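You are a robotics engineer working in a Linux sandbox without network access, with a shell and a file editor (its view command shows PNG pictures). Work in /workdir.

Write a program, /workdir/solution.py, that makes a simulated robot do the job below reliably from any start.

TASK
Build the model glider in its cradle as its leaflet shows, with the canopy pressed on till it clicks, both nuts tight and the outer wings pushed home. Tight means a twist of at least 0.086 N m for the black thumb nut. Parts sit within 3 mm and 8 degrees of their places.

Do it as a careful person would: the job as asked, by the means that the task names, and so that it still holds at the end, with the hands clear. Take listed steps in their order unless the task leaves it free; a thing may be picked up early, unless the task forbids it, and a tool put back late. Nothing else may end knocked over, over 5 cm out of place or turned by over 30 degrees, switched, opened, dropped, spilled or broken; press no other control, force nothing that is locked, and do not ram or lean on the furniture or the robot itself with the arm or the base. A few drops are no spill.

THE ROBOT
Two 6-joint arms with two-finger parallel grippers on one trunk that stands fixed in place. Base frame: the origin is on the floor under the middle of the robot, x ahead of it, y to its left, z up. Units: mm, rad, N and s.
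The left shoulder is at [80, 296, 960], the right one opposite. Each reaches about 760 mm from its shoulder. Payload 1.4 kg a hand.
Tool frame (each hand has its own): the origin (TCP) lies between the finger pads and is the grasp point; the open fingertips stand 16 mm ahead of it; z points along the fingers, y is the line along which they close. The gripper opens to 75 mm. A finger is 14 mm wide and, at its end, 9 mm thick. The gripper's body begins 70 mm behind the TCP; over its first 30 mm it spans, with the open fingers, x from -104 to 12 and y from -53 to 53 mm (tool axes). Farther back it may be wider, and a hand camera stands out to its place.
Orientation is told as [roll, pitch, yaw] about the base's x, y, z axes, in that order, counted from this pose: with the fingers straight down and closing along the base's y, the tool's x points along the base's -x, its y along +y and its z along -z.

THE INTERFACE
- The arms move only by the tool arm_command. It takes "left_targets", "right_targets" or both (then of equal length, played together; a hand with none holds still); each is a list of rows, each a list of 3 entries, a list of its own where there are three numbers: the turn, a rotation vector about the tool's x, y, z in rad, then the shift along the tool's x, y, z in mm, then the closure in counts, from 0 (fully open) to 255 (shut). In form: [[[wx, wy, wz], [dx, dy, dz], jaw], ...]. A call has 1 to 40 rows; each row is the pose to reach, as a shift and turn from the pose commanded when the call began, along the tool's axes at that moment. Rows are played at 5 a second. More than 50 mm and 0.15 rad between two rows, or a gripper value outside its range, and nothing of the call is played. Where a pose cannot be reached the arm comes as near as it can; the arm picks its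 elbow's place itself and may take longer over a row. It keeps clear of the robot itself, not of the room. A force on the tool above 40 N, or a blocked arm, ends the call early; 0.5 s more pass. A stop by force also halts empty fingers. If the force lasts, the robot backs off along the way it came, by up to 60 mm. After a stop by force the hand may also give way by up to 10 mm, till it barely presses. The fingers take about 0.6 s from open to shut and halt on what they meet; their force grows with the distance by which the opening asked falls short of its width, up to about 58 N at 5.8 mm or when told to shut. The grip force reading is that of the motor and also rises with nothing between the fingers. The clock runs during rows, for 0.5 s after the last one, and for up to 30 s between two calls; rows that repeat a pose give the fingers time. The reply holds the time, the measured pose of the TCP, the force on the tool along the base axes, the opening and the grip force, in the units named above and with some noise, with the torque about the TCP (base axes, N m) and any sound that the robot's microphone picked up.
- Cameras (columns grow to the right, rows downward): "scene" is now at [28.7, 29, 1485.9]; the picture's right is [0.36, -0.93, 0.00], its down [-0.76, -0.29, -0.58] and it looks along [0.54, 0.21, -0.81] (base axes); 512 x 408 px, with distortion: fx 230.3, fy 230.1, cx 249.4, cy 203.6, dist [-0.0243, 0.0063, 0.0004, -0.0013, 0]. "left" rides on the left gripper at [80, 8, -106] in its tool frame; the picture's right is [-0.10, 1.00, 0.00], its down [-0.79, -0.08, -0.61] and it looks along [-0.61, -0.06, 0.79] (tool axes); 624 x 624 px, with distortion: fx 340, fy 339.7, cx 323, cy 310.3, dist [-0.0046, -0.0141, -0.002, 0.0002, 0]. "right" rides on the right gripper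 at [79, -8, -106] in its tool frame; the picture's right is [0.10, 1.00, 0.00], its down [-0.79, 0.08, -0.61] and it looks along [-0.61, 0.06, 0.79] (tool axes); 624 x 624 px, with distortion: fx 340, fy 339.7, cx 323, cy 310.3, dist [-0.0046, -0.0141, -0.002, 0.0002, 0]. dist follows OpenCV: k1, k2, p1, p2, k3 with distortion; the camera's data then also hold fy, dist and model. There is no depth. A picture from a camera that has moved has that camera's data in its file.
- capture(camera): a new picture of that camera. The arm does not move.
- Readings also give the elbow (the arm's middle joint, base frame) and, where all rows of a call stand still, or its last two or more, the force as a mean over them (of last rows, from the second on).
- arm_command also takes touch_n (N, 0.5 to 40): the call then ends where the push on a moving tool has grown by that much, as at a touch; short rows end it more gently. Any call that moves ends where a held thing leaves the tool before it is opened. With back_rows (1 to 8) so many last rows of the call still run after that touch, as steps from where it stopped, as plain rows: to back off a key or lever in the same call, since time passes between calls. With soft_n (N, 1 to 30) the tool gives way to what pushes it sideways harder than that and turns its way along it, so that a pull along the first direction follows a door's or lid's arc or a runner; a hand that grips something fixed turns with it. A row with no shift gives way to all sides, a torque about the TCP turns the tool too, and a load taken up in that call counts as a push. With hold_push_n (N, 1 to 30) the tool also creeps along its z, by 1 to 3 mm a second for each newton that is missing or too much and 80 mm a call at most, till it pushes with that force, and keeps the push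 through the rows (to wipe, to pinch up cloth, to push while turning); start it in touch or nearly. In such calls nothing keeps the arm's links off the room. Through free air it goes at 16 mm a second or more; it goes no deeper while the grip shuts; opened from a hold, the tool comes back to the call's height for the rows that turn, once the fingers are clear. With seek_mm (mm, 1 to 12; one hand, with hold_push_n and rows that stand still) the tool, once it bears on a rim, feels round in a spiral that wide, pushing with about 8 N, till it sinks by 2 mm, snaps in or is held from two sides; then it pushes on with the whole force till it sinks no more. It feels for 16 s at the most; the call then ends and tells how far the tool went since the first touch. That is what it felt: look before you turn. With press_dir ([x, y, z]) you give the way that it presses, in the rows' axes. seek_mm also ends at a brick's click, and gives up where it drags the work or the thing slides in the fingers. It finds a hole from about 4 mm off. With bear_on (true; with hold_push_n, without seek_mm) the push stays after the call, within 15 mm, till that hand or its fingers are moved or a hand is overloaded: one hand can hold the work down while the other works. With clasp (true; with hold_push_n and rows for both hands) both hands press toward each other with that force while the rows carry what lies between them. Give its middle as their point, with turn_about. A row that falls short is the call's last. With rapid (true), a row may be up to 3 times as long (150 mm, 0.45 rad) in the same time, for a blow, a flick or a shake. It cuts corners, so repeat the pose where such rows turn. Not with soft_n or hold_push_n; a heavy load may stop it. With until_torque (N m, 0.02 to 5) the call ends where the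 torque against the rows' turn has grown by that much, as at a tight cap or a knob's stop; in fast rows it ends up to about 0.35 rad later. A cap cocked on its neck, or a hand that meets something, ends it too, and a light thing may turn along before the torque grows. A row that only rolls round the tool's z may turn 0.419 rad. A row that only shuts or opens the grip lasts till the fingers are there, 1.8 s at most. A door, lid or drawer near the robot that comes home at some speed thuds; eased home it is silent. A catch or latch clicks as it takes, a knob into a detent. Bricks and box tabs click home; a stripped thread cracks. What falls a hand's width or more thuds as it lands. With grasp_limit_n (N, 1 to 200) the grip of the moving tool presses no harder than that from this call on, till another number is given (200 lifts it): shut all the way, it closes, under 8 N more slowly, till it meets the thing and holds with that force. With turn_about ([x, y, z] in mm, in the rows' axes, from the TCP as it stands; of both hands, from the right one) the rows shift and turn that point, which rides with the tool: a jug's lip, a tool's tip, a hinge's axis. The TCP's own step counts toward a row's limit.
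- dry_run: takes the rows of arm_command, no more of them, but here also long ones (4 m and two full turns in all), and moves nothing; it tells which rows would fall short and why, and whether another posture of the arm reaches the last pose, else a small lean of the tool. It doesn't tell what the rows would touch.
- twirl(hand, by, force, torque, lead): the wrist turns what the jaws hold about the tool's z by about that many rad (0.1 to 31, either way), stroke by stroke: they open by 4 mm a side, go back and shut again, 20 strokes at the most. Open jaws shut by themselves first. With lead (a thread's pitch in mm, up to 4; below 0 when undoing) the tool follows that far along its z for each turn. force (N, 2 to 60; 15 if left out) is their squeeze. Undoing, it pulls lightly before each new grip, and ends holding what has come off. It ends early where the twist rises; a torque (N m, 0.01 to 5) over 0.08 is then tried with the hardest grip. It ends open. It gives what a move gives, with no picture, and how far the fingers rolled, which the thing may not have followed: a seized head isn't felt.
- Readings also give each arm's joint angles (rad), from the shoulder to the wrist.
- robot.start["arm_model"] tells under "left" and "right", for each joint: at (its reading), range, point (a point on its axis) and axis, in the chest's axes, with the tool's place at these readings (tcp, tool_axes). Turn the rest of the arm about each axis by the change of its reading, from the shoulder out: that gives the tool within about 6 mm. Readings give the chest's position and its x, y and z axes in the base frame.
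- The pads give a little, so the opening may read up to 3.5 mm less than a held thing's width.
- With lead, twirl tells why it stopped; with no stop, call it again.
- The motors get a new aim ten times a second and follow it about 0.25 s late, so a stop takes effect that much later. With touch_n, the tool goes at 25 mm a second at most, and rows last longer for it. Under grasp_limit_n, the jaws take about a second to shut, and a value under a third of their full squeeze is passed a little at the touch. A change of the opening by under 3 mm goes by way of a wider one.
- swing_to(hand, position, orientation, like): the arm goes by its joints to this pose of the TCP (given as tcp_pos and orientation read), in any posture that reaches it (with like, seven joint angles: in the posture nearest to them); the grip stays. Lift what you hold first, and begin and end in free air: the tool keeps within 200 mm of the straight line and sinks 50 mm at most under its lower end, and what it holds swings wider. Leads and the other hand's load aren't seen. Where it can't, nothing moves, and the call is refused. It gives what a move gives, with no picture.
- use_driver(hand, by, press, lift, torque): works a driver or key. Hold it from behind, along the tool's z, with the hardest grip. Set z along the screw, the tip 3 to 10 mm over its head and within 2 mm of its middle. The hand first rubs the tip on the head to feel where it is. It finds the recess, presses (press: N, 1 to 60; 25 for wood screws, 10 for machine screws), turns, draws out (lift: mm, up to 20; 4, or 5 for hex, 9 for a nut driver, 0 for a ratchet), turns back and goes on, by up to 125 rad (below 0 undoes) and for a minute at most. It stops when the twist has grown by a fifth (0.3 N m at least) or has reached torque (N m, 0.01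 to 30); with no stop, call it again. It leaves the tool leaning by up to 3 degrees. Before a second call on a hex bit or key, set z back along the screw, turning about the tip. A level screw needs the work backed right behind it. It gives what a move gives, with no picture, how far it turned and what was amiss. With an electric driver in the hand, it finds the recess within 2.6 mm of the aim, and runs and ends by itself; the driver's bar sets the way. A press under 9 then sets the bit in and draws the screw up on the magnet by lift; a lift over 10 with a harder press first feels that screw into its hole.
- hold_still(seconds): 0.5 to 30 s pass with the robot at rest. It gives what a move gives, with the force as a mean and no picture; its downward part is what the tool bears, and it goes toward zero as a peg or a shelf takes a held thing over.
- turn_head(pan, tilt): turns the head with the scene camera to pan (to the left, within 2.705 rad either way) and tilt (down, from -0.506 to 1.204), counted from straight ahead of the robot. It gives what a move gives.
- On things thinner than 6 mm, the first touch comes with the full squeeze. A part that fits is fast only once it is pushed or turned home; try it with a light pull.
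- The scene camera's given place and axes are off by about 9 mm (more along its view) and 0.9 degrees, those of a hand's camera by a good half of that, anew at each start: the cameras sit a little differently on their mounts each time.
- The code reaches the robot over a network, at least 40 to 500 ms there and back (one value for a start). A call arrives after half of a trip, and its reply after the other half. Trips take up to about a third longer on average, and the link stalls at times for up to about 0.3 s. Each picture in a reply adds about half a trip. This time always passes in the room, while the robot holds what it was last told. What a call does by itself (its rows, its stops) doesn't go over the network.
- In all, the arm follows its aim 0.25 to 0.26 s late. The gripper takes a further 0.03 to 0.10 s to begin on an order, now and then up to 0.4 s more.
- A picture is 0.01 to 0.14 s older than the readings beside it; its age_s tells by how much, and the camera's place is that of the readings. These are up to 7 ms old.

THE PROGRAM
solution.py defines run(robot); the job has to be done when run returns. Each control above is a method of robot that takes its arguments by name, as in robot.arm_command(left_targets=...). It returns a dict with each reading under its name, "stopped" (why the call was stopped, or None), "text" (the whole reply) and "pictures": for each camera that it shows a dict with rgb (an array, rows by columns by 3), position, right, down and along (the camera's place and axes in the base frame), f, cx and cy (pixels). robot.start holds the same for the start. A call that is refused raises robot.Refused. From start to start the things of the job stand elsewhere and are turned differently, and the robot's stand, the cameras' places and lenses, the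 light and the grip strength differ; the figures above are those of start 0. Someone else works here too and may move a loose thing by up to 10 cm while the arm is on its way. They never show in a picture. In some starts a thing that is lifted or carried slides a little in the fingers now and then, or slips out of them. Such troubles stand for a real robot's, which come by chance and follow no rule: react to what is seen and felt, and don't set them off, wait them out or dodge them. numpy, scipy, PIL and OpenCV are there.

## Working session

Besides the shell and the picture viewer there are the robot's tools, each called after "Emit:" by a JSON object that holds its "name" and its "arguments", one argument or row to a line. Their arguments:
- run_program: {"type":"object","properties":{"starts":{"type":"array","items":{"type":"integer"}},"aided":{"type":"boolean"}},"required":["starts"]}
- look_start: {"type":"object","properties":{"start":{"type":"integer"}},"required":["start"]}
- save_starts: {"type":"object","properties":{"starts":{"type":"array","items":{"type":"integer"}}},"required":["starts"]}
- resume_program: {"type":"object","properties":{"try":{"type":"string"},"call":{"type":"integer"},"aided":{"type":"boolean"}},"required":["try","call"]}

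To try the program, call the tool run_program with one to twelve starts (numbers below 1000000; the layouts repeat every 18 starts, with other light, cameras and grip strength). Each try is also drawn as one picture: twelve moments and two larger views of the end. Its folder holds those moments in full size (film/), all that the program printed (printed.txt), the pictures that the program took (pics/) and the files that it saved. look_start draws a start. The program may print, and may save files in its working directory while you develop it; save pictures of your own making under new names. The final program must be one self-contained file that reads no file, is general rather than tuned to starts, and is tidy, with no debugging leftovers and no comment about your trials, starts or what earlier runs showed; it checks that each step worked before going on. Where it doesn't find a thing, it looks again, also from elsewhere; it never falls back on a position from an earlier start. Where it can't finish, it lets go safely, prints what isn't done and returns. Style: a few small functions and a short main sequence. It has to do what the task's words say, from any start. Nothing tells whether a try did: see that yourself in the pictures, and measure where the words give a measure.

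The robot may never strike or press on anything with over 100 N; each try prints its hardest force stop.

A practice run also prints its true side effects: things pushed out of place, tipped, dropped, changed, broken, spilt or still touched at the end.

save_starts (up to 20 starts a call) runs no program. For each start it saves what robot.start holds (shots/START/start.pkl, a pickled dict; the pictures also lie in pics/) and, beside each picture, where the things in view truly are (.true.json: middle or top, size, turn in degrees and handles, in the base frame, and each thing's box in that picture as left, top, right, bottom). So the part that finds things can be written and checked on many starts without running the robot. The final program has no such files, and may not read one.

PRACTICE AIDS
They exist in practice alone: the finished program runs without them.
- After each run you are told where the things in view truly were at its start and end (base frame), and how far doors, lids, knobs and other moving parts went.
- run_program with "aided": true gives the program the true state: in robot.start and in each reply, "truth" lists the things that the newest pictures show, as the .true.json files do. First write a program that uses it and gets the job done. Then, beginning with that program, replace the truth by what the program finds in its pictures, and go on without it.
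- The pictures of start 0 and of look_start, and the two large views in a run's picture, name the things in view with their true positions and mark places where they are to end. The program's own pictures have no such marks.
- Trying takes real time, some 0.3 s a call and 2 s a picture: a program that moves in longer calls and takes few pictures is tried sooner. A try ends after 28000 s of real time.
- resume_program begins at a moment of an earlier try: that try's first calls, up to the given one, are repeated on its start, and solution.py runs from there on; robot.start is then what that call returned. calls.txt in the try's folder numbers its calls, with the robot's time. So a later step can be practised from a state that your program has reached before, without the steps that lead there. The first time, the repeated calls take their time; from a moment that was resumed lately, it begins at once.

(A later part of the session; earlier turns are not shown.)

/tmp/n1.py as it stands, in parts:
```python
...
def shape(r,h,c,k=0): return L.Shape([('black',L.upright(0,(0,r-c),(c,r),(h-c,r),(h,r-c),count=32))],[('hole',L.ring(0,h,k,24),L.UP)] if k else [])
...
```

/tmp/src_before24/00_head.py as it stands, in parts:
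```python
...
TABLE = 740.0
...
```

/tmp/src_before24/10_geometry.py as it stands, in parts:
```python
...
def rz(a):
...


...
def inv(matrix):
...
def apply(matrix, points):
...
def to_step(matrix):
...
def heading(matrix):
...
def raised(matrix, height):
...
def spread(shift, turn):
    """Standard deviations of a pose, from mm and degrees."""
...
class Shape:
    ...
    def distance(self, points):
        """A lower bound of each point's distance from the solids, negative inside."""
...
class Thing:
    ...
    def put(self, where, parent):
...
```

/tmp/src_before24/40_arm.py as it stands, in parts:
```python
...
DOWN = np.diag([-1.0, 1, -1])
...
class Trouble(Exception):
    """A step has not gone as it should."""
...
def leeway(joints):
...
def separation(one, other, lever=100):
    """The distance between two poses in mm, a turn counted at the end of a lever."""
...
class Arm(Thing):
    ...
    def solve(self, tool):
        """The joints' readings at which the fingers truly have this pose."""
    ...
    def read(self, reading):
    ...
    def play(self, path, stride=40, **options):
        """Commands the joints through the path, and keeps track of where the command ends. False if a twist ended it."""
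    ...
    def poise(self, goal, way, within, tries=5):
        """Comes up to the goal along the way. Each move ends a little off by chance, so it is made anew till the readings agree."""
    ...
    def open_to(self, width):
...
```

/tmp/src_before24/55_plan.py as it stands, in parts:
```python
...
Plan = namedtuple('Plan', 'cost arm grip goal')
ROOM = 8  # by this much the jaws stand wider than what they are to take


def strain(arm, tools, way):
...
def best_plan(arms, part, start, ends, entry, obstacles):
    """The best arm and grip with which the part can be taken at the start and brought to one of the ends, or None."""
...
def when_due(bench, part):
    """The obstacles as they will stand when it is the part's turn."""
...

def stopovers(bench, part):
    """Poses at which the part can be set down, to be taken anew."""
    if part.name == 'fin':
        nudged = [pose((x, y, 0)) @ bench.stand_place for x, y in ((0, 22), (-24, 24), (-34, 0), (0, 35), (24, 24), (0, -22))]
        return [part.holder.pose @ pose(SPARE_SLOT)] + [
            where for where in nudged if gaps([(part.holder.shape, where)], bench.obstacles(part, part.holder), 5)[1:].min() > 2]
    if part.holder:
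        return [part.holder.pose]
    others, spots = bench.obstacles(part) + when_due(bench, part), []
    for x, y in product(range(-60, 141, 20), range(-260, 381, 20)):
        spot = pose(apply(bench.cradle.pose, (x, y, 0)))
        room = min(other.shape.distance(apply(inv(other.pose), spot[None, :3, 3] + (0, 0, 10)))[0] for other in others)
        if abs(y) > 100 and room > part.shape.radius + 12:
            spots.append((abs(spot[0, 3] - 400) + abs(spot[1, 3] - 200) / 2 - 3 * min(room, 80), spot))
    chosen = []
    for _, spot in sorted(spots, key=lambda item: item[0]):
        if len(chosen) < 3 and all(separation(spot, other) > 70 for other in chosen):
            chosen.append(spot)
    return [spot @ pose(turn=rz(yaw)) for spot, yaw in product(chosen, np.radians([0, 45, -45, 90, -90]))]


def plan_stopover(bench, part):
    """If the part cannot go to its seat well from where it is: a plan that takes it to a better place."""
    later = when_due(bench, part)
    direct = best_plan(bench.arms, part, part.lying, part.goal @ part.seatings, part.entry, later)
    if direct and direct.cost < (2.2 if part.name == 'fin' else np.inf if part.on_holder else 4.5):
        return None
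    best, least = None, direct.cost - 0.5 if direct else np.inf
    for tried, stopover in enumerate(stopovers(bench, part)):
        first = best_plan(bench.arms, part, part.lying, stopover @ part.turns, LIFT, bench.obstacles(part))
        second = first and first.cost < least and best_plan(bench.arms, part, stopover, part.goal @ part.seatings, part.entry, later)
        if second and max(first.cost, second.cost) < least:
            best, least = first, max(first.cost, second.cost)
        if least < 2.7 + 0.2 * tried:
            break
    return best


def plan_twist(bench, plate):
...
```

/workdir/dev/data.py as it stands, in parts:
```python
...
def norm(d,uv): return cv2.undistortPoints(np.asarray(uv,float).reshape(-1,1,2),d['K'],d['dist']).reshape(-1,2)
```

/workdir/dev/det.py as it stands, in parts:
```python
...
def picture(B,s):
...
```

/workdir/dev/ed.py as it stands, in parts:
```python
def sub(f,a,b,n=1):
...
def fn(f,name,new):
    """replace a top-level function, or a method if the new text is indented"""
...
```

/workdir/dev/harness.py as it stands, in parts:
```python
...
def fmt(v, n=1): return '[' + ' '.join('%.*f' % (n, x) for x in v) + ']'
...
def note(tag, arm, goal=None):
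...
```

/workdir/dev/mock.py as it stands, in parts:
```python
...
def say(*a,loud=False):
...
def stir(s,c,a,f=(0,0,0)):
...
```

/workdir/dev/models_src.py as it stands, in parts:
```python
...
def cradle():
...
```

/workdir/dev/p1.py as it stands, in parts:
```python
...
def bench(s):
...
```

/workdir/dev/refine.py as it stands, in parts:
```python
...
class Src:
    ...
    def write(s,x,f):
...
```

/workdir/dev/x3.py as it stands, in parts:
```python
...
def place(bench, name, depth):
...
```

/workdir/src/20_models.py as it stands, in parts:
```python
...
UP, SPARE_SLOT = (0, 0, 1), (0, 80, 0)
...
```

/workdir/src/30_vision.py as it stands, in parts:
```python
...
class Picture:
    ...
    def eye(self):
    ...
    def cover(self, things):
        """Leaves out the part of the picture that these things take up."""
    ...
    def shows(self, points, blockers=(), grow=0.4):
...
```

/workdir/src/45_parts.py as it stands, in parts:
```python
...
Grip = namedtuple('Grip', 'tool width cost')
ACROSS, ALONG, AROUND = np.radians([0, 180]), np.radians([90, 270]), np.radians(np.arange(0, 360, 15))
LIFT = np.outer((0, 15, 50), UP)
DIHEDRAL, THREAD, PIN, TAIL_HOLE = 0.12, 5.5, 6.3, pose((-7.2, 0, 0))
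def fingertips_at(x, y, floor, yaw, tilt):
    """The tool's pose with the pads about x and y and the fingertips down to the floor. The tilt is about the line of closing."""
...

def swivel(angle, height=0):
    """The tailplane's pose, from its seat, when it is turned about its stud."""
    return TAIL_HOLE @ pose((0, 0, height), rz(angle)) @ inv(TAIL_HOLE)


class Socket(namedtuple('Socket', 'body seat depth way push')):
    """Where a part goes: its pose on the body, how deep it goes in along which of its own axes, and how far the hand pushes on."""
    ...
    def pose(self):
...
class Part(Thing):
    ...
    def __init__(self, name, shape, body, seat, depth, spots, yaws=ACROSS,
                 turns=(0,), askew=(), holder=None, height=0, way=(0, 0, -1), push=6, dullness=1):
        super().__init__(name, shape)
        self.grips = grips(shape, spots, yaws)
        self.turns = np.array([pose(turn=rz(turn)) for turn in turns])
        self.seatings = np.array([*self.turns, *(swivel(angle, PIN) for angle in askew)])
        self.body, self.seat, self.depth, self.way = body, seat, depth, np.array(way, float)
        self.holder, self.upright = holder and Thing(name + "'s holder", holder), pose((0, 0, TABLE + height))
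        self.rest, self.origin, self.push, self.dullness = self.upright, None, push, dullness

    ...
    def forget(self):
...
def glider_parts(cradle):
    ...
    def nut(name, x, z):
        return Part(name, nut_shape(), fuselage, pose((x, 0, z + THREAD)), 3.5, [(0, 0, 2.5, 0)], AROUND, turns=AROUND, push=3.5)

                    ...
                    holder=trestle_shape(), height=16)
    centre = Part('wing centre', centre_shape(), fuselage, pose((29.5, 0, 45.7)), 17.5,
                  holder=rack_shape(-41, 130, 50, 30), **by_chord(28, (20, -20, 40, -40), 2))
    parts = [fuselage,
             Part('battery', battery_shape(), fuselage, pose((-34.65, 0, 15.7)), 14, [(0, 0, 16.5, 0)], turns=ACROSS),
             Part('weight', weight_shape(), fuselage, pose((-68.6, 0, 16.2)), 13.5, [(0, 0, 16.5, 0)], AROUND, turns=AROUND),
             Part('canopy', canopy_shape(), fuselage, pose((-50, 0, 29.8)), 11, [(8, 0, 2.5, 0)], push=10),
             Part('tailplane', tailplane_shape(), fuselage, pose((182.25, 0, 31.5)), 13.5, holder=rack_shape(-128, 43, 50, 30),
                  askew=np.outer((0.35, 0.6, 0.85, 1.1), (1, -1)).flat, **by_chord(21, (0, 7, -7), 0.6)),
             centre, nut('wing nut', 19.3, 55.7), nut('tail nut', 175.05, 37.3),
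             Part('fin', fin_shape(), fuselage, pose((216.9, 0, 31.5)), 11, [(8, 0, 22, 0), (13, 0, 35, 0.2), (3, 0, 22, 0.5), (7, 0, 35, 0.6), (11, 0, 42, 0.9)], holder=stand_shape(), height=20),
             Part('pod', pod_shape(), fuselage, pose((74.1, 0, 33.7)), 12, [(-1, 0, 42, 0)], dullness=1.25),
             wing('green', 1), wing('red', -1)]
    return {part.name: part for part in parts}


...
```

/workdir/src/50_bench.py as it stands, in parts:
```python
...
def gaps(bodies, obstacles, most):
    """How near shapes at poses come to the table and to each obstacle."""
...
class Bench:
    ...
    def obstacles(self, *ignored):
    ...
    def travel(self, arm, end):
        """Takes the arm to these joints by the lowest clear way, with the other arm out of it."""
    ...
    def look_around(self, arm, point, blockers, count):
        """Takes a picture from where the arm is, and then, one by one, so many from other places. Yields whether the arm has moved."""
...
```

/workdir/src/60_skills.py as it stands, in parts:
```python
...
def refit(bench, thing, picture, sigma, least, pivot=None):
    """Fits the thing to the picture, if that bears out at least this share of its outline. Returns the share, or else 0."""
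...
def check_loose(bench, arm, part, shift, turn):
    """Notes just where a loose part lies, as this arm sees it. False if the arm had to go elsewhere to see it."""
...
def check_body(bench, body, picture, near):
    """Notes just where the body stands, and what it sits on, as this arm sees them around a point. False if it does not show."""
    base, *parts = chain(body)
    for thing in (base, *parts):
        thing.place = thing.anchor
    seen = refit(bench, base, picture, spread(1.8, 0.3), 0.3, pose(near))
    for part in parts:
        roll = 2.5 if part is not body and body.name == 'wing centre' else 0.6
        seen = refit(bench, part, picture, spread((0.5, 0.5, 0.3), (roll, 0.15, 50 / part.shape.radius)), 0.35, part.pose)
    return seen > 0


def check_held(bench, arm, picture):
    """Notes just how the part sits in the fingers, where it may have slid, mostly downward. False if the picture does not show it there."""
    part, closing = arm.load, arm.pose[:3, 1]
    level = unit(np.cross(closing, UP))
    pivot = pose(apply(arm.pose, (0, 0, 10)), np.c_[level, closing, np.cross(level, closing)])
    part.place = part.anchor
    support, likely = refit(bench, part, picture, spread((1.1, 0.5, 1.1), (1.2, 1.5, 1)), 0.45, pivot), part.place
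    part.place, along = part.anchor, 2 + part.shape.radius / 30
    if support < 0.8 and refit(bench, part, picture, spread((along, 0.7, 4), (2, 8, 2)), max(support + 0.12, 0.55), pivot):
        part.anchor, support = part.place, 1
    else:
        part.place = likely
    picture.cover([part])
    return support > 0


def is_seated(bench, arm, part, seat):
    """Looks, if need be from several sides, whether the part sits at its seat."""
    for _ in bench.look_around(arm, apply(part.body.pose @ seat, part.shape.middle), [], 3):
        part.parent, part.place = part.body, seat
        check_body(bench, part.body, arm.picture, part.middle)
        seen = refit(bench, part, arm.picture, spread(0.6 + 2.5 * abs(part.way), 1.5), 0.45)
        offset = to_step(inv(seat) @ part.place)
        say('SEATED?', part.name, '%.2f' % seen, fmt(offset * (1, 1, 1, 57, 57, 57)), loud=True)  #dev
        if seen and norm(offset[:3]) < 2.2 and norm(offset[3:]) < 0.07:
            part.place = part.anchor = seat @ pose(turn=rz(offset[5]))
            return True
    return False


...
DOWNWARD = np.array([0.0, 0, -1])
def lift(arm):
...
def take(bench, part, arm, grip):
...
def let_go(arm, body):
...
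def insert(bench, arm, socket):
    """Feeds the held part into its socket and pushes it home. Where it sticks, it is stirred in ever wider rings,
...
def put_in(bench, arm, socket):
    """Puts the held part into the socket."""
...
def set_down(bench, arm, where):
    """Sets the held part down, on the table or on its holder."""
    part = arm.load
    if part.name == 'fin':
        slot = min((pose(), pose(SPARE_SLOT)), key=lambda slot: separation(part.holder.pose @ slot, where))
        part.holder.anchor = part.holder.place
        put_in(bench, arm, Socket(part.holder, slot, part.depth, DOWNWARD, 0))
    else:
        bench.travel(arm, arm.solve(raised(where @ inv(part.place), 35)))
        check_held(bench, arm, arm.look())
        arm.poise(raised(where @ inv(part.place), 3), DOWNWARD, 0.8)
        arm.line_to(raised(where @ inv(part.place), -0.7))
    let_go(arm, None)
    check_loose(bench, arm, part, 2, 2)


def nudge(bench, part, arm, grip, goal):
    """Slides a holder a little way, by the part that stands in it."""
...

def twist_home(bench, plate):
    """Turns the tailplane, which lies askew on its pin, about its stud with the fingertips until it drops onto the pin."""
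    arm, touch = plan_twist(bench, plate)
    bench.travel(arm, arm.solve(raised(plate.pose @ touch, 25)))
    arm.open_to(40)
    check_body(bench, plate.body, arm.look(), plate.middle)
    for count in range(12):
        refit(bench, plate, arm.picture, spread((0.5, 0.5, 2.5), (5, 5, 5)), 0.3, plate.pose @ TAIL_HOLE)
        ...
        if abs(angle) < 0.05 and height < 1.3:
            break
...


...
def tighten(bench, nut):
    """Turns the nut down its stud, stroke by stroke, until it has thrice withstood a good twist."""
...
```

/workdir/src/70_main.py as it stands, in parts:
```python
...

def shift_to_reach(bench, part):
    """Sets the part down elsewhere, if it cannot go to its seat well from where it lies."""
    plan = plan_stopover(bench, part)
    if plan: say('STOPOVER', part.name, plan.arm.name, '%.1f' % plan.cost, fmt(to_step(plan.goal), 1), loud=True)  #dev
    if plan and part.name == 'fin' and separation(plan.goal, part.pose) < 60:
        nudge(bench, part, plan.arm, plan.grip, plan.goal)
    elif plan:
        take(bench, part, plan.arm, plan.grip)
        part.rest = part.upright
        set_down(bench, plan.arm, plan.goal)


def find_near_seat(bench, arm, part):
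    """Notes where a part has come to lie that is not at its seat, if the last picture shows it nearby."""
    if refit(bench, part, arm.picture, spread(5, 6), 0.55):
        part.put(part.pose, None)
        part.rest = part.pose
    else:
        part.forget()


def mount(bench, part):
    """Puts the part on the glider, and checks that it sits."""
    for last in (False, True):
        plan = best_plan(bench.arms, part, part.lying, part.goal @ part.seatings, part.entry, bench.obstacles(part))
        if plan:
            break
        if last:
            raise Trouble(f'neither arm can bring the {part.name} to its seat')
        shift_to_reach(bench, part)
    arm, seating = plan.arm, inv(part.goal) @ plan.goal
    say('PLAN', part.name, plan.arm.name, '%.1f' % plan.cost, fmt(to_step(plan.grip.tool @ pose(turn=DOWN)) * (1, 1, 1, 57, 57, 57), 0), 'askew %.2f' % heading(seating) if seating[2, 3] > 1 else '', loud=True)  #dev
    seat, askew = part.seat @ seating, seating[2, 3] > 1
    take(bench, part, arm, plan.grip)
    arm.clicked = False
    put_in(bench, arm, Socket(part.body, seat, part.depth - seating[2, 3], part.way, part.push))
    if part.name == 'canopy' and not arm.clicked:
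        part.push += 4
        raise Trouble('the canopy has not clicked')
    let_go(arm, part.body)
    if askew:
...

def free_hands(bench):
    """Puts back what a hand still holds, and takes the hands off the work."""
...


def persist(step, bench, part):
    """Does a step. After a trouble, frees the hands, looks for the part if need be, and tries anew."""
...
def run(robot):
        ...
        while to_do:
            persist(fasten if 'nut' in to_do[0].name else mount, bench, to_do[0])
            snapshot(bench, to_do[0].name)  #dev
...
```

```bash
cd /workdir; export OMP_NUM_THREADS=1; python3 - <<'E'
import sys; sys.path.insert(0,'dev')
from ed import *
P='src/55_plan.py';S='src/60_skills.py';M='src/70_main.py'
sub(P,"ROOM = 8  # by this much the jaws stand wider than what they are to take\n","ROOM = 8  # by this much the jaws stand wider than what they are to take\nAWKWARD = 5.6  # a plan that costs more is worth a detour\n")
fn(P,'stopovers','''def free_spots(bench, part):
    """A few roomy spots on the table."""
    others, spots, chosen = bench.obstacles(part) + when_due(bench, part), [], []
    for x, y in product(range(-60, 141, 20), range(-260, 381, 20)):
        spot = apply(bench.cradle.pose, (x, y, 0))
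        room = min(other.shape.distance(apply(inv(other.pose), [spot + (0, 0, 10)]))[0] for other in others)
        if abs(y) > 100 and room > part.shape.radius + 12:
            spots.append((abs(spot[0] - 400) + abs(spot[1] - 200) / 2 - 3 * min(room, 80), spot))
    for _, spot in sorted(spots, key=lambda item: item[0]):
        if len(chosen) < 3 and all(norm(spot - other) > 70 for other in chosen):
            chosen.append(spot)
    return chosen


def stopovers(bench, part):
    """Poses to which the part can be moved, to be taken anew."""
    if part.name == 'fin':
        nudged = [pose((x, y, 0)) @ bench.stand_place for x, y in ((0, 22), (-24, 24), (-34, 0), (0, 35), (24, 24), (0, -22))]
        return [part.holder.pose @ pose(SPARE_SLOT)] + [
            where for where in nudged if gaps([(part.holder.shape, where)], bench.obstacles(part, part.holder), 5)[1:].min() > 2]
    if part.name == 'tailplane' and part.on_holder:
        shifts = product(np.radians((-20, 20, -35, 35, -46, 46)), ((0, 0, 0), (-12, 0, 0), (4, -14, 0), (4, 14, 0)))
        others = bench.obstacles(part, part.holder, bench.parts['wing centre'].holder)
        places = [part.holder.pose @ pose(shift, rz(yaw)) for yaw, shift in shifts]
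        return [where for where in places if gaps([(part.shape, where)], others, 5)[1:].min() > 4]
    spots = [] if part.name == 'fuselage' else free_spots(bench, part)
    return [pose(spot, rz(yaw)) @ pose(part.shape.middle * (-1, -1, 0)) for spot, yaw in product(spots, np.radians([0, 45, -45, 90, -90]))]
''')
fn(P,'plan_stopover','''def plan_stopover(bench, part):
    """If the part cannot go to its seat well from where it is: a plan that takes it to a better place."""
    later, dragged = when_due(bench, part), part.name == 'tailplane' and part.on_holder
    overhung = not part.holder and gaps([(part.shape, raised(part.lying, height)) for height in (25, 50)], later, 5)[1:].min() < 5
    direct = not overhung and best_plan(bench.arms, part, part.lying, part.goal @ part.seatings, part.entry, later)
    if direct and direct.cost < (2.2 if part.name == 'fin' else AWKWARD if part.on_holder else 4.5):
        return None
    best, least = None, direct.cost - 0.5 if direct else np.inf
    for tried, stopover in enumerate(stopovers(bench, part)):
        first = Plan(0, None, None, stopover) if dragged else best_plan(bench.arms, part, part.lying, stopover @ part.turns, LIFT, bench.obstacles(part))
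        second = first and first.cost < least and best_plan(bench.arms, part, stopover, part.goal @ part.seatings, part.entry, later)
        if second and max(first.cost, second.cost) < least:
            best, least = first, max(first.cost, second.cost)
        if least < (4.8 if dragged else 2.7 + 0.2 * tried):
            break
    return best
''')
fn(P,'plan_twist','''def offset_from(goal, plate):
    """How the tailplane is shifted and turned from the goal, about the hole for its stud."""
    between = inv(goal @ TAIL_HOLE) @ plate.pose @ TAIL_HOLE
    return np.r_[between[:2, 3] * (plate.parent is None), heading(between)]


def plan_drag(bench, plate, goal):
    """A plan to press on the tailplane with the open fingertips, and to drag it as far toward the goal as may be."""
    pressed, offset = copy(plate), offset_from(goal, plate)
    pressed.grips = [Grip(fingertips_at(3, 0, 7.5, yaw, tilt), 28 / max(abs(np.sin(yaw)), 0.5) - ROOM, (tilt - 0.3) ** 2 + yaw ** 2)
                     for yaw, tilt in product(np.radians(range(-60, 61, 10)), np.radians(range(10, 61, 5)))]
    for left in (-0.3, 0, 0.35, 0.65):
        plan = best_plan(bench.arms, pressed, goal @ swivel(*offset), (goal @ swivel(*left * offset))[None], LIFT, bench.obstacles(plate))
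        if plan and (plan.cost < 3.5 or left > 0.5):
            return plan
    raise Trouble(f'neither arm can turn the {plate.name}')
''')
sub('src/45_parts.py','''def swivel(angle, height=0):
    """The tailplane's pose, from its seat, when it is turned about its stud."""
    return TAIL_HOLE @ pose((0, 0, height), rz(angle)) @ inv(TAIL_HOLE)''','''def swivel(x, y, angle):
    """A shift of the tailplane, and a turn about the hole for its stud."""
    return TAIL_HOLE @ pose((x, y, 0), rz(angle)) @ inv(TAIL_HOLE)''')
sub('src/45_parts.py',"swivel(angle, PIN) for","raised(swivel(0, 0, angle), PIN) for")
fn(S,'twist_home','''def drag(bench, plate, goal):
    """Drags the tailplane toward the goal, with the fingertips on top of it: on its rails, or about its stud until it drops onto the pin."""
    def look():
        shift, slant = (0.5, 5) if plate.parent else (3, 0.7)
        if not refit(bench, plate, arm.picture, spread((shift, shift, 2.5), (slant, slant, 5)), 0.3, plate.pose @ TAIL_HOLE):
            raise Trouble(f'the {plate.name} does not show under the fingers')
        say('TWIST', fmt(to_step(inv(goal) @ plate.pose) * (1, 1, 1, 57, 57, 57), 0), loud=True)  #dev
        return offset_from(goal, plate), np.clip(apply(inv(goal) @ plate.pose, (10, 0, 0))[2], 0, PIN * bool(plate.parent))

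    _, arm, grip, _ = plan_drag(bench, plate, goal)
    say('DRAG', arm.name, fmt(to_step(grip.tool @ pose(turn=DOWN)) * (1, 1, 1, 57, 57, 57), 0), loud=True)  #dev
    bench.travel(arm, arm.solve(raised(goal @ swivel(*offset_from(goal, plate)) @ grip.tool, 30)))
    arm.open_to(grip.width + ROOM)
    if plate.parent:
        check_body(bench, plate.parent, arm.look(), plate.middle)
    else:
        check_loose(bench, arm, plate, 4, 4)
        arm.look()
    offset, height = look()
    hand = offset
    arm.poise(raised(goal @ swivel(*hand) @ grip.tool, height + 3), DOWNWARD, 1.5, 2)
    for count in range(10):
        tool = raised(goal @ swivel(*hand) @ grip.tool, height - 3.5)
        if leeway(arm.solve(tool)) < 0.04 or norm((hand - offset) * (1, 1, 30)) > 14:
            break
        arm.stir(tool, np.eye(3)[:2] * (1.5 + 0.2 * count), 2 * DOWNWARD)
        note('twist', arm, tool)  #dev
        arm.look()
        offset, height = look()
        if height < 1.3 and norm(offset * (1, 1, 50)) < 4:
            break
        hand = hand - 0.9 * offset * min(1, 12 / norm(offset * (1, 1, 50)))
    arm.play([arm.joints])
    lift(arm)
    arm.open_to(75)
    check_seen = arm.look()  #dev
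    look()  #dev
''')
sub(S,"""    picture.cover([part])
    return support > 0
""","""    hidden = picture.shows(apply(part.pose, part.shape.skin), bench.obstacles(part)).mean() < 0.15
    picture.cover([part])
    return support > 0 or hidden
""")
sub(S,"False if the picture does not show it there.","False if the picture should show it there and does not.")
sub(S,"""    seen = refit(bench, base, picture, spread(1.8, 0.3), 0.3, pose(near))
""","""    seen = refit(bench, base, picture, spread(1.8, 0.3), 0.3, pose(near))
    if seen < 0.55:
        seen = refit(bench, base, picture, spread((5, 5, 3), (0.3, 0.3, 2)), max(seen + 0.15, 0.45), pose(near)) or seen
""")
fn(S,'is_seated','''def check_seat(bench, part):
    """Looks, if need be from several sides, whether the part sits at its seat. If not, notes where it is."""
    arm, before = min(bench.arms, key=lambda arm: norm(arm.pose[:3, 3] - part.middle)), part.place
    seat = min(raised(part.seat, -THREAD * ('nut' in part.name)) @ part.turns, key=lambda seat: separation(seat, before))
    for _ in bench.look_around(arm, part.middle, [], 3):
        part.place = seat
        check_body(bench, part.body, arm.picture, part.middle)
        seen = refit(bench, part, arm.picture, spread(0.6 + 2.5 * abs(part.way), 1.5), 0.45)
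        offset = to_step(inv(seat) @ part.place)
        say('SEATED?', part.name, '%.2f' % seen, fmt(offset * (1, 1, 1, 57, 57, 57)), loud=True)  #dev
        if seen and norm(offset[:3]) < 2.2 and norm(offset[3:]) < 0.07:
            part.place = part.anchor = seat @ pose(turn=rz(offset[5]))
            return
    part.place = before
    if not refit(bench, part, arm.picture, spread(5, 6), 0.55):
        part.forget()
    elif not (part.hole is not None and norm((part.place @ part.hole - seat @ part.hole)[:2, 3]) < 3):
        part.put(part.pose, None)
        part.rest = part.pose
    raise Trouble(f'the {part.name} is not at its seat')
''')
sub(S,"""    let_go(arm, None)
    if not is_seated(bench, arm, nut, tight):
        raise Trouble(f'the {nut.name} is not down on its seat')
""","""    let_go(arm, None)
""")
sub('src/45_parts.py',"push=6, dullness=1):","push=6, dullness=1, hole=None):")
sub('src/45_parts.py',"self.body, self.seat, self.depth, self.way = body, seat, depth, np.array(way, float)","self.body, self.seat, self.depth, self.way, self.hole = body, seat, depth, np.array(way, float), hole")
sub('src/45_parts.py',"turns=AROUND, push=3.5)","turns=AROUND, push=3.5, hole=pose())")
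sub('src/45_parts.py',"askew=np.outer(","hole=TAIL_HOLE, askew=np.outer(")
t=open(M).read();a=t.index('def shift_to_reach');b=t.index('def free_hands')
t=t[:a]+'''def shift_to_reach(bench, part):
    """Moves the part elsewhere, if it cannot go to its seat well from where it lies."""
    plan = plan_stopover(bench, part)
    if plan: say('STOPOVER', part.name, plan.arm and plan.arm.name, '%.1f' % plan.cost, fmt(to_step(inv(part.pose) @ plan.goal if not plan.arm else plan.goal), 1), loud=True)  #dev
    if plan and not plan.arm:
        part.origin = part.lying
        for _ in range(4):
            if separation(part.lying, plan.goal, 50) > 6:
                drag(bench, part, plan.goal)
    elif plan and part.name == 'fin' and separation(plan.goal, part.pose) < 60:
        nudge(bench, part, plan.arm, plan.grip, plan.goal)
    elif plan:
        take(bench, part, plan.arm, plan.grip)
        set_down(bench, plan.arm, plan.goal)


def put_on(bench, part):
    """Takes the part and puts it on the glider."""
    def plan_way():
        return best_plan(bench.arms, part, part.lying, part.goal @ part.seatings, part.entry, bench.obstacles(part))

    plan = plan_way()
    if not plan or plan.cost > AWKWARD:
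        shift_to_reach(bench, part)
        plan = plan_way()
    if not plan:
        raise Trouble(f'neither arm can bring the {part.name} to its seat')
    arm, seating = plan.arm, inv(part.goal) @ plan.goal
    say('PLAN', part.name, plan.arm.name, '%.1f' % plan.cost, fmt(to_step(plan.grip.tool @ pose(turn=DOWN)) * (1, 1, 1, 57, 57, 57), 0), 'askew %.2f' % heading(seating) if seating[2, 3] > 1 else '', loud=True)  #dev
    take(bench, part, arm, plan.grip)
    arm.clicked = False
    put_in(bench, arm, Socket(part.body, part.seat @ seating, part.depth - seating[2, 3], part.way, part.push))
    if part.name == 'canopy' and not arm.clicked:
        part.push += 4
        raise Trouble('the canopy has not clicked')
    let_go(arm, part.body)
    part.place = part.seat @ seating


def assemble(bench, part):
    """Mounts the part, and checks that it sits."""
    if part.parent is None:
        put_on(bench, part)
    if 'nut' in part.name:
        tighten(bench, part)
    for _ in range(3):
        if part.name == 'tailplane' and separation(part.place, part.seat, 30) > 3.5:
            drag(bench, part, part.goal)
    check_seat(bench, part)


'''+t[b:]
t=t.replace("persist(fasten if 'nut' in to_do[0].name else mount, bench, to_do[0])","persist(assemble, bench, to_do[0])")
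open(M,'w').write(t)
sub(S,"""    let_go(arm, None)
    check_loose(bench, arm, part, 2, 2)
""","""    let_go(arm, None)
    if where is not part.origin:
        part.rest = part.upright if part.name == 'fin' or not part.holder else pose((0, 0, TABLE))
    check_loose(bench, arm, part, 2, 2)
""")
E
cat dev/mock.py | head -70; cat dev/x0.py; cat dev/build.py
```

```text
"""mock.py "layouts": runs the main sequence on a contact-free, picture-free mock robot"""
import sys,time,pickle,types,traceback; sys.path.insert(0,'/workdir/dev')
import p1,numpy as np
from scipy.spatial.transform import Rotation as R
L=p1.L;L.fmt=lambda v,n=1:'['+' '.join('%.*f'%(n,x) for x in v)+']'
OUT=[]
def say(*a,loud=False):
    if a[0] in('TROUBLE','SKIP') : OUT.append(' '.join(map(str,a[:4 if a[0]=='STOPOVER' else 9])))
    if a[0]=='PLAN' and float(a[3])>6: OUT.append(' '.join(map(str,a[1:])))
    if a[0]=='stroke': OUT.append('st %s%s'%a[1:3])
L.say=say;L.fit=lambda *a,**k:1.0;L.STATE=1
def look(s):
    s.picture=copy.copy(PIC);s.picture.camera=s.pose@s.mount;return s.picture
import copy;PIC=L.Picture(pickle.load(open("/workdir/shots/0/start.pkl","rb"))["pictures"]["left"],np.eye(4));PIC.cover=lambda t:None;PIC.free[400:]=0;L.Arm.look=look

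L.insert=lambda b,arm,s:(arm.stir(s.tool(arm,s.depth),np.eye(3)[:2]*5),arm.line_to(s.tool(arm,0)),True)[2];L.FRICTION*=0
_take=L.grasp
def take(b,p,a,g): b.robot.w=g.width-1;_take(b,p,a,g);b.robot.w=16.5
L.grasp=take
class Fake:
    def __init__(s,B): s.B=B;s.cmd={a.name:a.shoulder@L.forward(a.joints) for a in B.arms};s.w=16.5;s.rows=s.calls=s.turn=0
    def arm_command(s,rapid=False,until_torque=None,**k):
        (key,rows),=k.items();h=key.split('_')[0];arm=s.B.arms[h=='right'];T0=prev=s.cmd[h];s.calls+=1;s.rows+=len(rows);stop=None
        for w,d,j in rows:
            T=T0@L.from_step(np.r_[d,w]);st=L.to_step(L.inv(prev)@T);f=3 if rapid else 1
            assert np.linalg.norm(st[:3])<50*f and np.linalg.norm(st[3:])<.15*f,'row too long'
            if L.leeway(L.inverse(L.inv(arm.shoulder)@T))<0: OUT.append('LIMIT')
            prev=T
            if until_torque:
                s.turn+=1
                if s.turn%60>56: stop='torque grew';break
        s.cmd[h]=T
        return {'text':'','stopped':stop,h+'_tcp_pos':T[:3,3],h+'_orientation':R.from_matrix(T[:3,:3]@L.DOWN).as_euler('xyz'),h+'_width':s.w if j==255 else 75*(1-j/255),h+'_wrist_force':[0]*3,h+'_ft_torque':[0]*3}
L.Arm.clicked=property(lambda s:True,lambda s,v:None);L.Arm.renew_aim=lambda s:None;Fake.Refused=KeyError;L.print=lambda *a:OUT.append(' '.join(a))
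_stir=L.Arm.stir
def stir(s,c,a,f=(0,0,0)):
    _stir(s,c,a,f);p=s.robot.B.parts['tailplane']
    if any(f):
        h=L.heading(p.place);s.n=getattr(s,'n',0)+1
        if s.n>1: h-=np.clip(.9*h,-.3,.3);p.place=p.seat@L.swivel(h,6*(abs(h)>.04))
L.Arm.stir=stir;_B=L.Bench
for s in eval(sys.argv[1]):
    L.Bench=_B;B=p1.bench(s);B.robot=F=Fake(B);OUT.clear();t0=time.time();L.Bench=lambda r:B
    for a in B.arms: a.robot=F
    B.find_cradle=lambda:0;B.calibrate=lambda a:0;B.survey=lambda w:len(w)>1 or (_ for _ in ()).throw(L.Trouble('survey'))
    try: L.run(F)
    except Exception: OUT.append(traceback.format_exc()[-600:])
    print(s,'%.0fs %d calls'%(time.time()-t0,F.calls),' | '.join(OUT),flush=True)
experiment = None
"""build.py final | build.py EXPERIMENT.py [state.pkl]"""
import sys,re,base64,pickle; sys.path.insert(0,'/workdir/dev')
import lib
t=lib.clean(lib.text())
if sys.argv[1]=='final':
    t=''.join(l for l in t.splitlines(True) if not l.rstrip().endswith('#dev'))
else:
    st=open(sys.argv[2],'rb').read() if len(sys.argv)>2 else None
    if len(sys.argv)>3: d=pickle.loads(st);d['call']=int(sys.argv[3]);st=pickle.dumps(d)
    t+='\n\n'+open('/workdir/dev/harness.py').read()+'\nSTATE=%r\n'%(st and base64.b64encode(st))+open(sys.argv[1]).read()
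    if st: print('resume at call',pickle.loads(st)['call'])
compile(t,'s','exec');open('/workdir/solution.py','w').write(t)
```

```bash
cd /workdir; wc src/*.py
```

```text
   18    75   566 src/00_head.py
  151   809  7067 src/10_geometry.py
  166  1403  9622 src/20_models.py
  225  1634 13251 src/30_vision.py
  212  1430 11897 src/40_arm.py
  128   961  7334 src/45_parts.py
  192  1305 11299 src/50_bench.py
  142  1159  8593 src/55_plan.py
  332  1984 15848 src/60_skills.py
  116   465  4325 src/70_main.py
 1682 11225 89802 total
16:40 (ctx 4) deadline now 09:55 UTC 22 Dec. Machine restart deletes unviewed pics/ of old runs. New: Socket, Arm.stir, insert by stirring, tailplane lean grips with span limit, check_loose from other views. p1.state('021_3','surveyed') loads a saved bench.
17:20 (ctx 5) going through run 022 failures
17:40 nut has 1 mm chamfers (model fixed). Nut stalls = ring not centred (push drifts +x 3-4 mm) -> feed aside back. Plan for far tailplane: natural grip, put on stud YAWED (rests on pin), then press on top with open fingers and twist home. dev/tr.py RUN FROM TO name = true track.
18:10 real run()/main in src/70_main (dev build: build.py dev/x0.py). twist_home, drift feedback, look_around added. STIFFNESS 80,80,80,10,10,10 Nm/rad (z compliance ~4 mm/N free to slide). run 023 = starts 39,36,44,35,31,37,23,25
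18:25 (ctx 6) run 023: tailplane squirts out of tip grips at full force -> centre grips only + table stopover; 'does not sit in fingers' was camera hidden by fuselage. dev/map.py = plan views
```

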